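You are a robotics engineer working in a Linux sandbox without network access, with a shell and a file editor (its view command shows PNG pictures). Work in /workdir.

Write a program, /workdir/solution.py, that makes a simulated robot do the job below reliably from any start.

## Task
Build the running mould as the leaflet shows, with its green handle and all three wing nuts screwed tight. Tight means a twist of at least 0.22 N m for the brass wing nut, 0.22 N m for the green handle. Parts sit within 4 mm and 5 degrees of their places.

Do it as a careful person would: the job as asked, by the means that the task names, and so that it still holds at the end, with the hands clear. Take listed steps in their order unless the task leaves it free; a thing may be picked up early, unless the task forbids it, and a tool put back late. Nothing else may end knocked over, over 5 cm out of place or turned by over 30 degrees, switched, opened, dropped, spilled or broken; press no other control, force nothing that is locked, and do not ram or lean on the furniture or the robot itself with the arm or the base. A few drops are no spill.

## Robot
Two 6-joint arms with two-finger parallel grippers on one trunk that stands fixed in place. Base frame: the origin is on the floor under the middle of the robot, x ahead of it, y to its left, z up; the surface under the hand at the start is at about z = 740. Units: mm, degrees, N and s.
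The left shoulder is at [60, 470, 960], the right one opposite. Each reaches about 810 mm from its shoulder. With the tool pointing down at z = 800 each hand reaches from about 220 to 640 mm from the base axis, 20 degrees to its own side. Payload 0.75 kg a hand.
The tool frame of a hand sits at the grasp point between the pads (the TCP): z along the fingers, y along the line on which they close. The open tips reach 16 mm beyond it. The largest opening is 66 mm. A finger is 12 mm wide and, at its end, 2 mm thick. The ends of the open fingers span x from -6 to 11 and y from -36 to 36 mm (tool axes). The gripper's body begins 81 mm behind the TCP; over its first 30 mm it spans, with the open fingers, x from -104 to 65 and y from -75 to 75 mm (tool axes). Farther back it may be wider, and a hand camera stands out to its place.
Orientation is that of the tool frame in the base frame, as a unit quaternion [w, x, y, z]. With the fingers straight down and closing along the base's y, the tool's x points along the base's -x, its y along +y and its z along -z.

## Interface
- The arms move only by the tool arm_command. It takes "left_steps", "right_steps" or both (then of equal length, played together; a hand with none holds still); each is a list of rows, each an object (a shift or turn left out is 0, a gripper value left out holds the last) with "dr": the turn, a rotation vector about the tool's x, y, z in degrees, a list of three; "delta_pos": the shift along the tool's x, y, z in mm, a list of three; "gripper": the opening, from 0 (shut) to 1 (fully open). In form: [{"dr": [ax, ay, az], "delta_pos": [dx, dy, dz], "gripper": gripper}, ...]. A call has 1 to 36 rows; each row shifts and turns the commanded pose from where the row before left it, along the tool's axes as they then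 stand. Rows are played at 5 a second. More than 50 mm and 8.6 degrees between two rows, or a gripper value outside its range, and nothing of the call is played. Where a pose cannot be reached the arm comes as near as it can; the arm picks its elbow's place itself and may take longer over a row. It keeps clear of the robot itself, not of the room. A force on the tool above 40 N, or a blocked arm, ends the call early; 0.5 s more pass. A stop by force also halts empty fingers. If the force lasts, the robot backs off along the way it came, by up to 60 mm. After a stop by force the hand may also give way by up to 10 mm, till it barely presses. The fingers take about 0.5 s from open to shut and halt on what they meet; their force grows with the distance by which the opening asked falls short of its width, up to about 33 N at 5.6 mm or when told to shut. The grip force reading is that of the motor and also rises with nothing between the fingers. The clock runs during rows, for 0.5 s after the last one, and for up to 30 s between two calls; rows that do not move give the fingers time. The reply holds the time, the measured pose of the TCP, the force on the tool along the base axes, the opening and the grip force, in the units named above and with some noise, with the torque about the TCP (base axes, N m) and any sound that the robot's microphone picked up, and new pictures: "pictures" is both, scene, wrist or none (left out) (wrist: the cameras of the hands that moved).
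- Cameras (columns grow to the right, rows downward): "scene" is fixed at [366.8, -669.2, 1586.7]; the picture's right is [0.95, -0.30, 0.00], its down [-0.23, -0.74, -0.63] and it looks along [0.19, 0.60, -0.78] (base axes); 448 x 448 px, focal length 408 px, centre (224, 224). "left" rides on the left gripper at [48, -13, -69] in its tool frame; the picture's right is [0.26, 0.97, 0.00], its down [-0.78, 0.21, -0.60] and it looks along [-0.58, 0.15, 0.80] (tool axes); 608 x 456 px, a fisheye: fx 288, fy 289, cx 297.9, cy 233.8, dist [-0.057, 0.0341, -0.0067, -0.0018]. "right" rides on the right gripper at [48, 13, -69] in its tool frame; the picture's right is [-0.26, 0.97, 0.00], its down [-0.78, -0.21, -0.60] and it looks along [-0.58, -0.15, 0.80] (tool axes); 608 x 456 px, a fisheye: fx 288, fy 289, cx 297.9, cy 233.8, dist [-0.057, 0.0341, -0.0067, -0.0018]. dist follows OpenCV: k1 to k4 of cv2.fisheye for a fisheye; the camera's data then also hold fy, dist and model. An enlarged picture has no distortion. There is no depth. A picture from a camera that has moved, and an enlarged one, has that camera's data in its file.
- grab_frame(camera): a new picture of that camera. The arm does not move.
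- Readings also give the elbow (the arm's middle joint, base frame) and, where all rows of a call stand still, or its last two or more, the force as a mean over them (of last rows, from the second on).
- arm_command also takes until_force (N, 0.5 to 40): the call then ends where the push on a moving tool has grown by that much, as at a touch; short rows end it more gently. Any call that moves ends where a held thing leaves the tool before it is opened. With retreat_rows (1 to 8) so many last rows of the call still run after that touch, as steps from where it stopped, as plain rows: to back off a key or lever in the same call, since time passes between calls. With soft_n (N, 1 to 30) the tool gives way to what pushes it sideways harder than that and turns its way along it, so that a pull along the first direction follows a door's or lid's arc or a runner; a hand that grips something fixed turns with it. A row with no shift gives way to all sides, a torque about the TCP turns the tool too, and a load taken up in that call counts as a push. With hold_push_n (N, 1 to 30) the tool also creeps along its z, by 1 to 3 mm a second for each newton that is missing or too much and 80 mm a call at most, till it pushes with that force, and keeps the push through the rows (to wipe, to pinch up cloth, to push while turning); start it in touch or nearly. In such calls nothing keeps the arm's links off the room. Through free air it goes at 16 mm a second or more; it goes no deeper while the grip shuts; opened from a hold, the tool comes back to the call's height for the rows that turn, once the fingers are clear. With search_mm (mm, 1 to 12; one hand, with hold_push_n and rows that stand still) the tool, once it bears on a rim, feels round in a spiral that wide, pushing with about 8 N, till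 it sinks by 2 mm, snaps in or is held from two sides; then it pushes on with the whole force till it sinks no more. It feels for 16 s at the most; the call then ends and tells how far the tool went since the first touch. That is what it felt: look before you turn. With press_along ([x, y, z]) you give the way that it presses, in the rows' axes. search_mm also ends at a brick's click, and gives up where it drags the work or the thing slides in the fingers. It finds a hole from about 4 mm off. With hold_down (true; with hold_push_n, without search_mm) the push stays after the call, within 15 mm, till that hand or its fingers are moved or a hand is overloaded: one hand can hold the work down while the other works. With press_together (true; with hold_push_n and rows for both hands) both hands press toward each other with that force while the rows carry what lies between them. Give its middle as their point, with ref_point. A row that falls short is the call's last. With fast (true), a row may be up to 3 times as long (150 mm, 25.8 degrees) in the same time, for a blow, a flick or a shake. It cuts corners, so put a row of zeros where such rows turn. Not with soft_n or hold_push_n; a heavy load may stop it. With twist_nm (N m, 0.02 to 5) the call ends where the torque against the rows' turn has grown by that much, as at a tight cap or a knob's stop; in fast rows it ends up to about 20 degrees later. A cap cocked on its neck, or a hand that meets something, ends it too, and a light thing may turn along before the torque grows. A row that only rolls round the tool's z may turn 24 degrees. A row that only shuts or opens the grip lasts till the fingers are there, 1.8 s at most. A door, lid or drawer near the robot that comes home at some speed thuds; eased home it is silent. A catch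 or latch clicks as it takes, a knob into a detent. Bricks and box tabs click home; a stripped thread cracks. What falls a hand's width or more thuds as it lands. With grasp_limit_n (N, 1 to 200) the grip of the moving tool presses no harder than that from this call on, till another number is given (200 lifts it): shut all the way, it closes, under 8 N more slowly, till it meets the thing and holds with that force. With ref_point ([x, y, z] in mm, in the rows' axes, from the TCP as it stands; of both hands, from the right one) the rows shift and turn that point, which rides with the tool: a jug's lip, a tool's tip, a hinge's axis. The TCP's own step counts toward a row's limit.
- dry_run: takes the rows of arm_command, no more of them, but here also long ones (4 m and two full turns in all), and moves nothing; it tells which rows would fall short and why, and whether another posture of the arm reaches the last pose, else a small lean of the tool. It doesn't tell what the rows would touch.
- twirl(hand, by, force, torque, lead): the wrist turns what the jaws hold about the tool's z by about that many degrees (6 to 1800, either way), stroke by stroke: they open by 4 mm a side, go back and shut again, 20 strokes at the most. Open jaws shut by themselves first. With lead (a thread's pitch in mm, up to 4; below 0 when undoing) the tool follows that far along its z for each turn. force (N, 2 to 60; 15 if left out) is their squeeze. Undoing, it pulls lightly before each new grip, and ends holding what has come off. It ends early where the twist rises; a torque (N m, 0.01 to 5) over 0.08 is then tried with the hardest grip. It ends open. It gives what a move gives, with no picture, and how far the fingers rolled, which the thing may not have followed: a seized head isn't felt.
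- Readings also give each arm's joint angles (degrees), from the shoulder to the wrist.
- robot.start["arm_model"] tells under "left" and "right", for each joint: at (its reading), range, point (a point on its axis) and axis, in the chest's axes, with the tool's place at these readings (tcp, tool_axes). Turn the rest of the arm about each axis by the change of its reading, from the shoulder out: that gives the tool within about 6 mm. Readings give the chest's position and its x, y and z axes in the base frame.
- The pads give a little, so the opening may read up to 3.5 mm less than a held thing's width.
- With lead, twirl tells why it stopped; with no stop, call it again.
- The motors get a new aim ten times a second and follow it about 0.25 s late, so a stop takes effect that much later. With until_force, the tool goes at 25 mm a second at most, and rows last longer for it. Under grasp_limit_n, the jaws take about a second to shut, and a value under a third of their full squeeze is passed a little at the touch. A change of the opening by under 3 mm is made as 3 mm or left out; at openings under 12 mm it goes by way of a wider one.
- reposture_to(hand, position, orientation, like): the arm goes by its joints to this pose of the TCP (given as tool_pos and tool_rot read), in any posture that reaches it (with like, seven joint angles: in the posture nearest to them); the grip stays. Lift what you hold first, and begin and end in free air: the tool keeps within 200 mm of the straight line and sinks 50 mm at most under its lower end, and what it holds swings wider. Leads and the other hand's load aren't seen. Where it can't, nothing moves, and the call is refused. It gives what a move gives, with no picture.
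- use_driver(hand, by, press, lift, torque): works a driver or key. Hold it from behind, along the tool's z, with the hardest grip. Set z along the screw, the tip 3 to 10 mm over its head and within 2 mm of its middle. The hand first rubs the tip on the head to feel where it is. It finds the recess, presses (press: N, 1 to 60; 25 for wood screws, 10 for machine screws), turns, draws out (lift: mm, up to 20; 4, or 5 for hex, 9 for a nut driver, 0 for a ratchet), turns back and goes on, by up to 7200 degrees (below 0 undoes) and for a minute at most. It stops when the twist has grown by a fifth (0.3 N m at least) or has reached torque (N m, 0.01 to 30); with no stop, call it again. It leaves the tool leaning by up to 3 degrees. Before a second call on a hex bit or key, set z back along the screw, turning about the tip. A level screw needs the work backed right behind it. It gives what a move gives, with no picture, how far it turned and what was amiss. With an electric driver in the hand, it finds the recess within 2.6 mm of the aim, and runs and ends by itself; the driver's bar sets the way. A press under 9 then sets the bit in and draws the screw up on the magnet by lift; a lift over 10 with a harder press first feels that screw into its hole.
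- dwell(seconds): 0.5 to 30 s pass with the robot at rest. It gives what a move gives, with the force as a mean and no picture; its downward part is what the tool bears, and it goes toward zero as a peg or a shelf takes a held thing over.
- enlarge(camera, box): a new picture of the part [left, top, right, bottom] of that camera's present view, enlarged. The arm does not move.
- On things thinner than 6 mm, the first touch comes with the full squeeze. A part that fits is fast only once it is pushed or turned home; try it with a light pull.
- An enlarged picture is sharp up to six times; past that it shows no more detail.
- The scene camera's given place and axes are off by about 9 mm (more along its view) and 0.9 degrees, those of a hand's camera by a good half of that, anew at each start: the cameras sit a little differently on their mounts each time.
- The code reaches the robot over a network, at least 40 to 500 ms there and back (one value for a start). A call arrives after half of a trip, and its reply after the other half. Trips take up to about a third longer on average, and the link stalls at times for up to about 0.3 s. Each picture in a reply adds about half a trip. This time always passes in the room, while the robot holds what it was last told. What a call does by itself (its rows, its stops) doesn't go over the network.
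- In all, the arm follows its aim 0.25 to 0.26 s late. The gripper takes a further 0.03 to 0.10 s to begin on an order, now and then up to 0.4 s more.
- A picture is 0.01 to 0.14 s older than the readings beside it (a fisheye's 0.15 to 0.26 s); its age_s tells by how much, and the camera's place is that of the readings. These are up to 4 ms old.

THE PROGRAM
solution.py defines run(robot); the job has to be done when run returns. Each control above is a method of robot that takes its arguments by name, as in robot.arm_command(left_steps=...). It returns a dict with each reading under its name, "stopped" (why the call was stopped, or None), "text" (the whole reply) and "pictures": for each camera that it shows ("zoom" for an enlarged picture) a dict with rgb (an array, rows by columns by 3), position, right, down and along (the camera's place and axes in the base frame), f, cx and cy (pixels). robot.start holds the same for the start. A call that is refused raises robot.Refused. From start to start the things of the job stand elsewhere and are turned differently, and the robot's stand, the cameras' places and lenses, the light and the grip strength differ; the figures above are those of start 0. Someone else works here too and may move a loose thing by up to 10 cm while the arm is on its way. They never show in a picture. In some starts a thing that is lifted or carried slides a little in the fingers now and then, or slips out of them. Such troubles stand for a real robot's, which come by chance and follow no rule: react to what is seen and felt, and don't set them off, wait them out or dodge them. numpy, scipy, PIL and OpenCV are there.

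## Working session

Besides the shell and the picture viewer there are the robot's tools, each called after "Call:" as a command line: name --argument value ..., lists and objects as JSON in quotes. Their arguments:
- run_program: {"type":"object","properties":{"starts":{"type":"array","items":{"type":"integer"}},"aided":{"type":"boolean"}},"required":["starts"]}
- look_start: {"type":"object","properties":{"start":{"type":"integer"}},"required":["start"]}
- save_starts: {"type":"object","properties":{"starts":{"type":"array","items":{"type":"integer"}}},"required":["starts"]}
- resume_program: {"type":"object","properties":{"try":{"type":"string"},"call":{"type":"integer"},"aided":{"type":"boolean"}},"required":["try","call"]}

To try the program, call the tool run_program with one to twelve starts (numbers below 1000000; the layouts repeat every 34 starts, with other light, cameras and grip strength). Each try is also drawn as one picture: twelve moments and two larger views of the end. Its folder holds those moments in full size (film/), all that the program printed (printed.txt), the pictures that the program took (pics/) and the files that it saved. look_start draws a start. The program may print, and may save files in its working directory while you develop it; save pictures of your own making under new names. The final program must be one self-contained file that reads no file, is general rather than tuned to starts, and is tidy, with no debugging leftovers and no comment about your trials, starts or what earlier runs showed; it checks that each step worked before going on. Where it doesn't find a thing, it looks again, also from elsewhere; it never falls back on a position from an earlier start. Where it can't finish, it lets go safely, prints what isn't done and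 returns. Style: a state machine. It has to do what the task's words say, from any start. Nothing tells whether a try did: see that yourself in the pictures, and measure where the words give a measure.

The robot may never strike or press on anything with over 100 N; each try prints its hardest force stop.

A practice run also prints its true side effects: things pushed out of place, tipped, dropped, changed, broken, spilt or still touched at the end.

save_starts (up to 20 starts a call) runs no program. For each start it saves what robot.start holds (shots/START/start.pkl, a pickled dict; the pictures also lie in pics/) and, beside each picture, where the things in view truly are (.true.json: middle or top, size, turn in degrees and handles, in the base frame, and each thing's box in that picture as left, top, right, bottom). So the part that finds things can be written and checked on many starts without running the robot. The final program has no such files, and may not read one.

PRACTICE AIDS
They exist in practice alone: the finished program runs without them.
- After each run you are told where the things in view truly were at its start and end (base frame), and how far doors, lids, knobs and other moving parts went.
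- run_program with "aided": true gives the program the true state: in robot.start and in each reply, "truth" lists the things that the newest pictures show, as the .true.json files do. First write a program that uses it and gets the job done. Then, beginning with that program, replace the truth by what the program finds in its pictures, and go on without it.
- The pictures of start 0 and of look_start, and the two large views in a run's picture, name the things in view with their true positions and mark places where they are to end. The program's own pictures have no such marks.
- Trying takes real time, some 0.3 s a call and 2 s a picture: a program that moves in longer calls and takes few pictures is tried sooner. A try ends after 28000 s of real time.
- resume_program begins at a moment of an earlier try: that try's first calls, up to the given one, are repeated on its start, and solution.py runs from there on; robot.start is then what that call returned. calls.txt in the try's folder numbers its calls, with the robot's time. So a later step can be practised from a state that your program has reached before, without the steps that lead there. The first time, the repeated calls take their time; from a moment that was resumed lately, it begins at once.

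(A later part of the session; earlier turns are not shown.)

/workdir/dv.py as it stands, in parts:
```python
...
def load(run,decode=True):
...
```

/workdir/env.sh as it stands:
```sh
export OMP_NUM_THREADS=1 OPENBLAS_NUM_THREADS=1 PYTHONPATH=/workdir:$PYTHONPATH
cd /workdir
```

```bash
. /workdir/env.sh; cd /workdir; cat > t_h2.py <<'E'
import sys
from lib import *
L=dv.load(sys.argv[1],False); a,b=int(sys.argv[2]),int(sys.argv[3])
for d in L:
    if a<=d['_n']<=b:
        t={x['name']:x for x in d.get('truth') or []}
        g=lambda k:(t[k]['centre'],t[k]['yaw']) if k in t else None
        kw={k:v for k,v in d['_kw'].items() if 'steps' not in k}
        st=[k[0]+str(len(v)) for k,v in d['_kw'].items() if 'steps' in k]
        if t: print(d['_n'],'   H',g('green handle'),'SL',g('mould slipper'),'ST',g('mould stock'),'TP',g('zinc template'))
        else: print(d['_n'],d['_name'][:4],st,kw if d['_name'][:4]!='repo' else '',d.get('right_width'),d.get('right_joint angles',[0])[-1],d.get('right_wrist_torque'),d.get('right_force'),'L',d.get('left_force'),(d.get('stopped') or '')[:100])
E
timeout 100 python t_h2.py 040_start3 408 505 | cut -c1-200; timeout 100 python t_h2.py 040_start3 630 666 | cut -c1-200
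```

```text
408    H ([349.0, -85.0, 839.0], 130.0) SL ([340.0, -83.0, 791.0], -100.0) ST ([404.0, -95.0, 791.0], -101.0) TP ([416.0, -97.0, 777.0], -101.0)
409    H ([348.0, -85.0, 838.0], -109.0) SL ([341.0, -83.0, 791.0], -100.0) ST ([404.0, -95.0, 791.0], -101.0) TP ([416.0, -97.0, 777.0], -101.0)
410    H ([348.0, -85.0, 838.0], 171.0) SL ([340.0, -83.0, 791.0], -102.0) ST ([404.0, -95.0, 791.0], -101.0) TP ([416.0, -97.0, 777.0], -101.0)
411    H ([348.0, -85.0, 838.0], 171.0) SL ([340.0, -83.0, 791.0], -102.0) ST ([404.0, -95.0, 791.0], -101.0) TP ([416.0, -97.0, 777.0], -101.0)
412    H ([348.0, -85.0, 838.0], 171.0) SL ([340.0, -83.0, 791.0], -102.0) ST ([404.0, -95.0, 791.0], -101.0) TP ([416.0, -97.0, 777.0], -101.0)
413    H ([348.0, -85.0, 838.0], 171.0) SL ([340.0, -83.0, 791.0], -102.0) ST ([404.0, -95.0, 791.0], -101.0) TP ([416.0, -97.0, 777.0], -101.0)
414    H ([348.0, -85.0, 838.0], 171.0) SL ([340.0, -83.0, 791.0], -102.0) ST ([404.0, -95.0, 791.0], -101.0) TP ([416.0, -97.0, 777.0], -101.0)
415    H ([348.0, -85.0, 838.0], 171.0) SL ([340.0, -83.0, 791.0], -102.0) ST ([404.0, -95.0, 791.0], -101.0) TP ([416.0, -97.0, 777.0], -101.0)
416    H ([348.0, -85.0, 838.0], 171.0) SL ([340.0, -83.0, 791.0], -102.0) ST ([404.0, -95.0, 791.0], -101.0) TP ([416.0, -97.0, 777.0], -101.0)
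417    H ([348.0, -85.0, 838.0], 171.0) SL ([340.0, -83.0, 791.0], -102.0) ST ([404.0, -95.0, 791.0], -101.0) TP ([416.0, -97.0, 777.0], -101.0)
418    H ([348.0, -85.0, 838.0], 171.0) SL ([340.0, -83.0, 791.0], -102.0) ST ([404.0, -95.0, 791.0], -101.0) TP ([416.0, -97.0, 777.0], -101.0)
419    H ([348.0, -85.0, 838.0], 171.0) SL ([340.0, -84.0, 791.0], -102.0) ST ([404.0, -95.0, 791.0], -100.0) TP ([416.0, -97.0, 777.0], -101.0)
420    H ([348.0, -85.0, 838.0], 171.0) SL ([340.0, -84.0, 791.0], -102.0) ST ([404.0, -95.0, 791.0], -100.0) TP ([416.0, -97.0, 777.0], -101.0)
421    H ([347.0, -85.0, 837.0], -142.0) SL ([340.0, -84.0, 791.0], -102.0) ST ([404.0, -96.0, 791.0], -100.0) TP ([416.0, -97.0, 777.0], -101.0)
422    H ([347.0, -85.0, 837.0], -142.0) SL ([340.0, -84.0, 791.0], -102.0) ST ([404.0, -96.0, 791.0], -100.0) TP ([416.0, -97.0, 777.0], -101.0)
423    H ([348.0, -85.0, 837.0], -142.0) SL ([340.0, -84.0, 791.0], -102.0) ST ([404.0, -96.0, 791.0], -100.0) TP ([416.0, -97.0, 777.0], -101.0)
424    H ([348.0, -85.0, 837.0], -142.0) SL ([340.0, -84.0, 791.0], -102.0) ST ([404.0, -96.0, 791.0], -100.0) TP ([416.0, -97.0, 777.0], -101.0)
425    H ([348.0, -85.0, 837.0], -142.0) SL ([340.0, -84.0, 791.0], -102.0) ST ([404.0, -96.0, 791.0], -100.0) TP ([416.0, -97.0, 777.0], -101.0)
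426    H ([348.0, -85.0, 837.0], -142.0) SL ([340.0, -84.0, 791.0], -102.0) ST ([404.0, -96.0, 791.0], -100.0) TP ([416.0, -97.0, 777.0], -101.0)
427    H ([348.0, -85.0, 837.0], -142.0) SL ([340.0, -84.0, 791.0], -102.0) ST ([404.0, -96.0, 791.0], -100.0) TP ([416.0, -97.0, 777.0], -101.0)
428    H ([347.0, -85.0, 837.0], -142.0) SL ([339.0, -84.0, 791.0], -102.0) ST ([404.0, -96.0, 791.0], -100.0) TP ([416.0, -97.0, 777.0], -101.0)
429    H ([347.0, -85.0, 837.0], -142.0) SL ([339.0, -84.0, 791.0], -102.0) ST ([404.0, -96.0, 791.0], -100.0) TP ([416.0, -97.0, 777.0], -101.0)
430    H ([347.0, -86.0, 836.0], -99.0) SL ([339.0, -84.0, 791.0], -102.0) ST ([404.0, -96.0, 791.0], -100.0) TP ([416.0, -97.0, 777.0], -100.0)
431    H ([347.0, -86.0, 836.0], -99.0) SL ([339.0, -84.0, 791.0], -102.0) ST ([404.0, -96.0, 791.0], -100.0) TP ([416.0, -97.0, 777.0], -100.0)
432    H ([347.0, -86.0, 836.0], -99.0) SL ([339.0, -84.0, 791.0], -102.0) ST ([404.0, -96.0, 791.0], -100.0) TP ([416.0, -97.0, 777.0], -100.0)
433    H ([347.0, -86.0, 836.0], -99.0) SL ([339.0, -84.0, 791.0], -102.0) ST ([404.0, -96.0, 791.0], -100.0) TP ([416.0, -97.0, 777.0], -100.0)
434    H ([347.0, -86.0, 836.0], -99.0) SL ([339.0, -84.0, 791.0], -102.0) ST ([404.0, -96.0, 791.0], -100.0) TP ([416.0, -97.0, 777.0], -100.0)
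435    H ([347.0, -86.0, 836.0], -99.0) SL ([339.0, -84.0, 791.0], -102.0) ST ([404.0, -96.0, 791.0], -100.0) TP ([416.0, -97.0, 777.0], -100.0)
436    H ([347.0, -86.0, 836.0], -99.0) SL ([339.0, -84.0, 791.0], -102.0) ST ([404.0, -96.0, 791.0], -100.0) TP ([416.0, -97.0, 777.0], -100.0)
437    H ([347.0, -85.0, 836.0], -99.0) SL ([339.0, -84.0, 791.0], -102.0) ST ([403.0, -96.0, 791.0], -100.0) TP ([415.0, -97.0, 777.0], -100.0)
438    H ([347.0, -85.0, 836.0], -99.0) SL ([339.0, -84.0, 791.0], -102.0) ST ([403.0, -96.0, 791.0], -100.0) TP ([415.0, -97.0, 777.0], -100.0)
439    H ([347.0, -86.0, 834.0], -56.0) SL ([339.0, -84.0, 791.0], -102.0) ST ([403.0, -96.0, 791.0], -100.0) TP ([415.0, -98.0, 777.0], -100.0)
440    H ([347.0, -86.0, 834.0], -56.0) SL ([339.0, -84.0, 791.0], -102.0) ST ([403.0, -96.0, 791.0], -100.0) TP ([415.0, -98.0, 777.0], -100.0)
441    H ([347.0, -86.0, 835.0], -56.0) SL ([339.0, -84.0, 791.0], -102.0) ST ([403.0, -96.0, 791.0], -100.0) TP ([415.0, -98.0, 777.0], -100.0)
442    H ([347.0, -86.0, 834.0], -56.0) SL ([339.0, -84.0, 791.0], -102.0) ST ([403.0, -96.0, 791.0], -100.0) TP ([415.0, -98.0, 777.0], -100.0)
443    H ([347.0, -86.0, 834.0], -56.0) SL ([339.0, -84.0, 791.0], -102.0) ST ([403.0, -96.0, 791.0], -100.0) TP ([415.0, -98.0, 777.0], -100.0)
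444    H ([347.0, -86.0, 834.0], -56.0) SL ([339.0, -84.0, 791.0], -102.0) ST ([403.0, -96.0, 791.0], -100.0) TP ([415.0, -98.0, 777.0], -100.0)
445    H ([347.0, -86.0, 834.0], -56.0) SL ([339.0, -84.0, 791.0], -102.0) ST ([403.0, -96.0, 791.0], -100.0) TP ([415.0, -98.0, 777.0], -100.0)
446    H ([347.0, -86.0, 835.0], -56.0) SL ([339.0, -84.0, 791.0], -102.0) ST ([403.0, -96.0, 791.0], -100.0) TP ([415.0, -98.0, 777.0], -100.0)
447    H ([347.0, -86.0, 834.0], -56.0) SL ([339.0, -84.0, 791.0], -102.0) ST ([403.0, -96.0, 791.0], -100.0) TP ([415.0, -98.0, 777.0], -100.0)
448    H ([347.0, -86.0, 834.0], 114.0) SL ([339.0, -85.0, 791.0], -102.0) ST ([403.0, -96.0, 791.0], -100.0) TP ([415.0, -98.0, 777.0], -100.0)
449    H ([347.0, -86.0, 834.0], 115.0) SL ([339.0, -85.0, 791.0], -101.0) ST ([403.0, -96.0, 791.0], -100.0) TP ([415.0, -98.0, 777.0], -100.0)
450    H ([347.0, -87.0, 834.0], 115.0) SL ([339.0, -85.0, 791.0], -101.0) ST ([403.0, -96.0, 791.0], -100.0) TP ([415.0, -98.0, 777.0], -100.0)
451    H ([347.0, -87.0, 834.0], 115.0) SL ([339.0, -85.0, 791.0], -101.0) ST ([403.0, -96.0, 791.0], -100.0) TP ([415.0, -98.0, 777.0], -100.0)
452    H ([347.0, -87.0, 834.0], 115.0) SL ([339.0, -85.0, 791.0], -101.0) ST ([403.0, -96.0, 791.0], -100.0) TP ([415.0, -98.0, 777.0], -100.0)
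453    H ([347.0, -87.0, 834.0], 115.0) SL ([339.0, -85.0, 791.0], -101.0) ST ([403.0, -96.0, 791.0], -100.0) TP ([415.0, -98.0, 777.0], -100.0)
454    H ([347.0, -87.0, 834.0], 115.0) SL ([339.0, -85.0, 791.0], -101.0) ST ([403.0, -96.0, 791.0], -100.0) TP ([415.0, -98.0, 777.0], -100.0)
455    H ([347.0, -87.0, 834.0], 115.0) SL ([339.0, -85.0, 791.0], -101.0) ST ([403.0, -96.0, 791.0], -100.0) TP ([415.0, -98.0, 777.0], -100.0)
456    H ([347.0, -87.0, 834.0], 115.0) SL ([339.0, -85.0, 791.0], -101.0) ST ([403.0, -96.0, 791.0], -100.0) TP ([415.0, -98.0, 777.0], -100.0)
457    H ([347.0, -87.0, 834.0], 115.0) SL ([339.0, -85.0, 791.0], -101.0) ST ([403.0, -96.0, 791.0], -100.0) TP ([415.0, -98.0, 777.0], -100.0)
458    H ([347.0, -87.0, 834.0], 115.0) SL ([339.0, -85.0, 791.0], -101.0) ST ([403.0, -96.0, 791.0], -100.0) TP ([415.0, -98.0, 777.0], -100.0)
459    H ([347.0, -87.0, 834.0], 115.0) SL ([339.0, -85.0, 791.0], -101.0) ST ([403.0, -96.0, 791.0], -100.0) TP ([415.0, -98.0, 777.0], -100.0)
460    H ([347.0, -87.0, 834.0], 115.0) SL ([339.0, -85.0, 791.0], -101.0) ST ([403.0, -96.0, 791.0], -100.0) TP ([415.0, -98.0, 777.0], -100.0)
461    H ([347.0, -87.0, 834.0], 115.0) SL ([339.0, -85.0, 791.0], -101.0) ST ([403.0, -96.0, 791.0], -100.0) TP ([415.0, -98.0, 777.0], -100.0)
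462    H ([347.0, -87.0, 834.0], 115.0) SL ([339.0, -85.0, 791.0], -101.0) ST ([403.0, -96.0, 791.0], -100.0) TP ([415.0, -98.0, 777.0], -100.0)
463    H ([347.0, -87.0, 834.0], 115.0) SL ([339.0, -85.0, 791.0], -101.0) ST ([403.0, -96.0, 791.0], -100.0) TP ([415.0, -98.0, 777.0], -100.0)
464    H ([347.0, -87.0, 834.0], 115.0) SL ([339.0, -85.0, 791.0], -101.0) ST ([403.0, -96.0, 791.0], -100.0) TP ([415.0, -98.0, 777.0], -100.0)
465    H ([347.0, -87.0, 834.0], 115.0) SL ([339.0, -85.0, 791.0], -101.0) ST ([403.0, -96.0, 791.0], -100.0) TP ([415.0, -98.0, 777.0], -100.0)
466    H ([347.0, -87.0, 834.0], 115.0) SL ([339.0, -85.0, 791.0], -101.0) ST ([403.0, -96.0, 791.0], -100.0) TP ([415.0, -98.0, 777.0], -100.0)
467    H ([347.0, -87.0, 834.0], 115.0) SL ([339.0, -85.0, 791.0], -101.0) ST ([403.0, -96.0, 791.0], -100.0) TP ([415.0, -98.0, 777.0], -100.0)
468    H ([347.0, -87.0, 834.0], 115.0) SL ([339.0, -85.0, 791.0], -101.0) ST ([403.0, -96.0, 791.0], -100.0) TP ([415.0, -98.0, 777.0], -100.0)
469    H ([347.0, -87.0, 834.0], -96.0) SL ([339.0, -85.0, 791.0], -99.0) ST ([403.0, -96.0, 791.0], -100.0) TP ([415.0, -98.0, 777.0], -100.0)
470    H ([347.0, -87.0, 834.0], -96.0) SL ([339.0, -85.0, 791.0], -99.0) ST ([403.0, -97.0, 791.0], -100.0) TP ([415.0, -98.0, 777.0], -100.0)
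471    H ([347.0, -87.0, 834.0], -96.0) SL ([339.0, -85.0, 791.0], -99.0) ST ([403.0, -97.0, 791.0], -100.0) TP ([415.0, -98.0, 777.0], -100.0)
472    H ([347.0, -87.0, 834.0], -96.0) SL ([339.0, -85.0, 791.0], -99.0) ST ([403.0, -97.0, 791.0], -100.0) TP ([415.0, -98.0, 777.0], -100.0)
473    H ([347.0, -87.0, 834.0], -96.0) SL ([339.0, -85.0, 791.0], -99.0) ST ([403.0, -97.0, 791.0], -100.0) TP ([415.0, -98.0, 777.0], -100.0)
474    H ([347.0, -87.0, 834.0], -96.0) SL ([339.0, -85.0, 791.0], -99.0) ST ([403.0, -97.0, 791.0], -100.0) TP ([415.0, -98.0, 777.0], -100.0)
475    H ([347.0, -87.0, 834.0], -96.0) SL ([339.0, -85.0, 791.0], -99.0) ST ([403.0, -97.0, 791.0], -100.0) TP ([415.0, -98.0, 777.0], -100.0)
476    H ([347.0, -87.0, 834.0], -96.0) SL ([339.0, -85.0, 791.0], -99.0) ST ([403.0, -97.0, 791.0], -100.0) TP ([415.0, -98.0, 777.0], -100.0)
477    H ([347.0, -87.0, 834.0], -96.0) SL ([339.0, -85.0, 791.0], -99.0) ST ([403.0, -97.0, 791.0], -100.0) TP ([415.0, -98.0, 777.0], -100.0)
478    H ([347.0, -87.0, 834.0], -96.0) SL ([339.0, -85.0, 791.0], -99.0) ST ([403.0, -97.0, 791.0], -100.0) TP ([415.0, -98.0, 777.0], -100.0)
479    H ([347.0, -87.0, 834.0], -96.0) SL ([339.0, -85.0, 791.0], -99.0) ST ([403.0, -97.0, 791.0], -100.0) TP ([415.0, -98.0, 777.0], -100.0)
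480    H ([347.0, -87.0, 834.0], -96.0) SL ([339.0, -85.0, 791.0], -99.0) ST ([403.0, -97.0, 791.0], -100.0) TP ([415.0, -98.0, 777.0], -100.0)
481    H ([347.0, -87.0, 834.0], -96.0) SL ([339.0, -85.0, 791.0], -99.0) ST ([403.0, -97.0, 791.0], -100.0) TP ([415.0, -98.0, 777.0], -100.0)
482    H ([346.0, -88.0, 834.0], -97.0) SL ([339.0, -87.0, 791.0], -100.0) ST ([402.0, -100.0, 791.0], -101.0) TP ([414.0, -102.0, 777.0], -101.0)
483    H ([346.0, -88.0, 834.0], -97.0) SL ([339.0, -87.0, 791.0], -100.0) ST ([402.0, -100.0, 791.0], -101.0) TP ([414.0, -102.0, 777.0], -101.0)
484    H ([346.0, -88.0, 834.0], -97.0) SL ([339.0, -87.0, 791.0], -100.0) ST ([402.0, -100.0, 791.0], -101.0) TP ([414.0, -102.0, 777.0], -101.0)
485    H ([346.0, -88.0, 834.0], -97.0) SL ([339.0, -87.0, 791.0], -100.0) ST ([402.0, -100.0, 791.0], -101.0) TP ([414.0, -102.0, 777.0], -101.0)
486    H ([346.0, -88.0, 834.0], -97.0) SL ([339.0, -87.0, 791.0], -100.0) ST ([402.0, -100.0, 791.0], -101.0) TP ([414.0, -102.0, 777.0], -101.0)
487    H ([346.0, -88.0, 834.0], -97.0) SL ([339.0, -87.0, 791.0], -100.0) ST ([402.0, -100.0, 791.0], -101.0) TP ([414.0, -102.0, 777.0], -101.0)
488    H ([346.0, -88.0, 834.0], -97.0) SL ([339.0, -87.0, 791.0], -100.0) ST ([402.0, -100.0, 791.0], -101.0) TP ([414.0, -102.0, 777.0], -101.0)
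489    H ([346.0, -88.0, 834.0], -97.0) SL ([339.0, -87.0, 791.0], -100.0) ST ([402.0, -100.0, 791.0], -101.0) TP ([414.0, -102.0, 777.0], -101.0)
490    H ([346.0, -88.0, 834.0], -97.0) SL ([339.0, -87.0, 791.0], -100.0) ST ([402.0, -100.0, 791.0], -101.0) TP ([414.0, -102.0, 777.0], -101.0)
491    H ([346.0, -88.0, 834.0], -97.0) SL ([339.0, -87.0, 791.0], -100.0) ST ([402.0, -100.0, 791.0], -101.0) TP ([414.0, -102.0, 777.0], -101.0)
492    H ([346.0, -88.0, 834.0], -97.0) SL ([339.0, -87.0, 791.0], -100.0) ST ([402.0, -100.0, 791.0], -101.0) TP ([414.0, -102.0, 777.0], -101.0)
493    H ([346.0, -88.0, 834.0], -97.0) SL ([339.0, -87.0, 791.0], -100.0) ST ([402.0, -100.0, 791.0], -101.0) TP ([414.0, -102.0, 777.0], -101.0)
494    H ([346.0, -88.0, 834.0], -97.0) SL ([339.0, -87.0, 791.0], -100.0) ST ([402.0, -100.0, 791.0], -101.0) TP ([414.0, -102.0, 777.0], -101.0)
495    H ([346.0, -88.0, 834.0], -97.0) SL ([339.0, -87.0, 791.0], -100.0) ST ([402.0, -100.0, 791.0], -101.0) TP ([414.0, -102.0, 777.0], -101.0)
496    H ([346.0, -89.0, 834.0], -97.0) SL ([338.0, -87.0, 791.0], -100.0) ST ([402.0, -100.0, 791.0], -101.0) TP ([414.0, -102.0, 777.0], -101.0)
497    H ([346.0, -89.0, 834.0], -97.0) SL ([338.0, -87.0, 791.0], -100.0) ST ([402.0, -100.0, 791.0], -101.0) TP ([414.0, -102.0, 777.0], -101.0)
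498    H ([346.0, -89.0, 834.0], 113.0) SL ([338.0, -87.0, 791.0], -102.0) ST ([402.0, -100.0, 791.0], -101.0) TP ([414.0, -102.0, 777.0], -101.0)
499    H ([346.0, -89.0, 834.0], 114.0) SL ([338.0, -87.0, 791.0], -102.0) ST ([402.0, -100.0, 791.0], -101.0) TP ([414.0, -102.0, 777.0], -101.0)
500    H ([346.0, -89.0, 834.0], 114.0) SL ([338.0, -88.0, 791.0], -102.0) ST ([402.0, -100.0, 791.0], -101.0) TP ([414.0, -102.0, 777.0], -101.0)
501    H ([346.0, -89.0, 834.0], 114.0) SL ([338.0, -88.0, 791.0], -102.0) ST ([402.0, -100.0, 791.0], -101.0) TP ([414.0, -102.0, 777.0], -101.0)
502    H ([346.0, -89.0, 834.0], 114.0) SL ([338.0, -88.0, 791.0], -102.0) ST ([402.0, -100.0, 791.0], -101.0) TP ([414.0, -102.0, 777.0], -101.0)
503    H ([346.0, -89.0, 834.0], 114.0) SL ([338.0, -88.0, 791.0], -102.0) ST ([402.0, -100.0, 791.0], -101.0) TP ([414.0, -102.0, 777.0], -101.0)
504    H ([346.0, -89.0, 834.0], 114.0) SL ([338.0, -88.0, 791.0], -102.0) ST ([402.0, -100.0, 791.0], -101.0) TP ([414.0, -102.0, 777.0], -101.0)
505    H ([346.0, -89.0, 834.0], 114.0) SL ([338.0, -88.0, 791.0], -102.0) ST ([402.0, -100.0, 791.0], -101.0) TP ([414.0, -102.0, 777.0], -101.0)
630    H ([345.0, -90.0, 834.0], -96.0) SL ([337.0, -89.0, 791.0], -99.0) ST ([401.0, -101.0, 791.0], -100.0) TP ([413.0, -103.0, 777.0], -100.0)
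631    H ([345.0, -90.0, 834.0], -96.0) SL ([337.0, -89.0, 791.0], -99.0) ST ([401.0, -101.0, 791.0], -100.0) TP ([413.0, -103.0, 777.0], -100.0)
632    H ([345.0, -90.0, 834.0], -96.0) SL ([337.0, -89.0, 791.0], -99.0) ST ([401.0, -101.0, 791.0], -100.0) TP ([413.0, -103.0, 777.0], -100.0)
633    H ([345.0, -90.0, 834.0], -96.0) SL ([337.0, -89.0, 791.0], -99.0) ST ([401.0, -101.0, 791.0], -100.0) TP ([413.0, -103.0, 777.0], -100.0)
634    H ([345.0, -91.0, 834.0], -96.0) SL ([337.0, -90.0, 791.0], -99.0) ST ([401.0, -101.0, 791.0], -100.0) TP ([413.0, -103.0, 777.0], -100.0)
635    H ([345.0, -91.0, 834.0], -96.0) SL ([337.0, -90.0, 791.0], -99.0) ST ([401.0, -101.0, 791.0], -100.0) TP ([413.0, -103.0, 777.0], -100.0)
636    H ([345.0, -91.0, 834.0], 123.0) SL ([337.0, -90.0, 791.0], -101.0) ST ([401.0, -101.0, 791.0], -100.0) TP ([413.0, -103.0, 777.0], -100.0)
637    H ([345.0, -91.0, 834.0], 124.0) SL ([337.0, -90.0, 791.0], -101.0) ST ([401.0, -101.0, 791.0], -100.0) TP ([413.0, -103.0, 777.0], -100.0)
638    H ([344.0, -92.0, 834.0], 124.0) SL ([337.0, -91.0, 791.0], -101.0) ST ([401.0, -102.0, 791.0], -100.0) TP ([413.0, -104.0, 777.0], -100.0)
639    H ([344.0, -92.0, 834.0], 124.0) SL ([337.0, -91.0, 791.0], -101.0) ST ([401.0, -102.0, 791.0], -100.0) TP ([413.0, -104.0, 777.0], -100.0)
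640    H ([344.0, -92.0, 834.0], 124.0) SL ([337.0, -91.0, 791.0], -101.0) ST ([401.0, -102.0, 791.0], -100.0) TP ([413.0, -104.0, 777.0], -100.0)
641    H ([344.0, -92.0, 834.0], 124.0) SL ([337.0, -91.0, 791.0], -101.0) ST ([401.0, -102.0, 791.0], -100.0) TP ([413.0, -104.0, 777.0], -100.0)
642    H ([344.0, -92.0, 834.0], 124.0) SL ([337.0, -91.0, 791.0], -101.0) ST ([401.0, -102.0, 791.0], -100.0) TP ([413.0, -104.0, 777.0], -100.0)
643    H ([344.0, -92.0, 834.0], 124.0) SL ([337.0, -91.0, 791.0], -101.0) ST ([401.0, -102.0, 791.0], -100.0) TP ([413.0, -104.0, 777.0], -100.0)
644    H ([344.0, -92.0, 834.0], 124.0) SL ([337.0, -91.0, 791.0], -101.0) ST ([401.0, -102.0, 791.0], -100.0) TP ([413.0, -104.0, 777.0], -100.0)
645    H ([344.0, -92.0, 834.0], 124.0) SL ([337.0, -91.0, 791.0], -101.0) ST ([401.0, -102.0, 791.0], -100.0) TP ([413.0, -104.0, 777.0], -100.0)
646    H ([344.0, -92.0, 834.0], 124.0) SL ([337.0, -91.0, 791.0], -101.0) ST ([401.0, -102.0, 791.0], -100.0) TP ([413.0, -104.0, 777.0], -100.0)
647    H ([344.0, -92.0, 834.0], 124.0) SL ([337.0, -91.0, 791.0], -101.0) ST ([401.0, -102.0, 791.0], -100.0) TP ([413.0, -104.0, 777.0], -100.0)
648    H ([344.0, -92.0, 834.0], 124.0) SL ([337.0, -91.0, 791.0], -101.0) ST ([401.0, -102.0, 791.0], -100.0) TP ([413.0, -104.0, 777.0], -100.0)
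649    H ([344.0, -92.0, 834.0], 124.0) SL ([337.0, -91.0, 791.0], -101.0) ST ([401.0, -102.0, 791.0], -100.0) TP ([413.0, -104.0, 777.0], -100.0)
650    H ([344.0, -92.0, 834.0], 124.0) SL ([337.0, -91.0, 791.0], -101.0) ST ([401.0, -102.0, 791.0], -100.0) TP ([413.0, -104.0, 777.0], -100.0)
651    H ([344.0, -92.0, 834.0], 124.0) SL ([337.0, -91.0, 791.0], -101.0) ST ([401.0, -102.0, 791.0], -100.0) TP ([413.0, -104.0, 777.0], -100.0)
652    H ([344.0, -92.0, 834.0], 124.0) SL ([337.0, -91.0, 791.0], -101.0) ST ([401.0, -102.0, 791.0], -100.0) TP ([413.0, -104.0, 777.0], -100.0)
653    H ([344.0, -92.0, 834.0], 124.0) SL ([336.0, -90.0, 791.0], -101.0) ST ([401.0, -101.0, 791.0], -100.0) TP ([412.0, -103.0, 777.0], -100.0)
654    H ([344.0, -92.0, 834.0], 117.0) SL ([336.0, -90.0, 791.0], -102.0) ST ([400.0, -102.0, 791.0], -101.0) TP ([412.0, -105.0, 777.0], -101.0)
655    H ([344.0, -92.0, 834.0], 109.0) SL ([336.0, -90.0, 791.0], -104.0) ST ([400.0, -105.0, 791.0], -104.0) TP ([411.0, -108.0, 777.0], -103.0)
656    H ([344.0, -92.0, 834.0], 101.0) SL ([336.0, -89.0, 791.0], -112.0) ST ([397.0, -113.0, 791.0], -111.0) TP ([409.0, -117.0, 777.0], -111.0)
657    H ([344.0, -92.0, 834.0], 93.0) SL ([337.0, -89.0, 791.0], -118.0) ST ([395.0, -118.0, 791.0], -117.0) TP ([406.0, -123.0, 777.0], -117.0)
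658    H ([344.0, -92.0, 834.0], 85.0) SL ([338.0, -88.0, 791.0], -126.0) ST ([392.0, -125.0, 791.0], -125.0) TP ([401.0, -132.0, 777.0], -125.0)
659    H ([345.0, -93.0, 834.0], 76.0) SL ([339.0, -87.0, 791.0], -134.0) ST ([387.0, -132.0, 791.0], -133.0) TP ([395.0, -140.0, 777.0], -133.0)
660    H ([345.0, -93.0, 834.0], 69.0) SL ([341.0, -87.0, 791.0], -141.0) ST ([382.0, -137.0, 791.0], -141.0) TP ([390.0, -146.0, 777.0], -140.0)
661    H ([346.0, -94.0, 834.0], 61.0) SL ([342.0, -87.0, 791.0], -149.0) ST ([376.0, -142.0, 791.0], -149.0) TP ([382.0, -152.0, 777.0], -148.0)
662    H ([346.0, -94.0, 834.0], 53.0) SL ([343.0, -86.0, 791.0], -157.0) ST ([369.0, -146.0, 791.0], -157.0) TP ([374.0, -157.0, 777.0], -156.0)
663    H ([346.0, -94.0, 834.0], 53.0) SL ([343.0, -86.0, 791.0], -157.0) ST ([369.0, -146.0, 791.0], -157.0) TP ([374.0, -157.0, 777.0], -156.0)
664    H ([346.0, -94.0, 834.0], 53.0) SL ([343.0, -86.0, 791.0], -157.0) ST ([369.0, -146.0, 791.0], -157.0) TP ([374.0, -157.0, 777.0], -156.0)
665    H ([346.0, -94.0, 834.0], 53.0) SL ([343.0, -86.0, 791.0], -157.0) ST ([369.0, -146.0, 791.0], -157.0) TP ([374.0, -157.0, 777.0], -156.0)
666    H ([346.0, -94.0, 834.0], 53.0) SL ([343.0, -86.0, 791.0], -157.0) ST ([369.0, -146.0, 791.0], -157.0) TP ([374.0, -157.0, 777.0], -156.0)
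```

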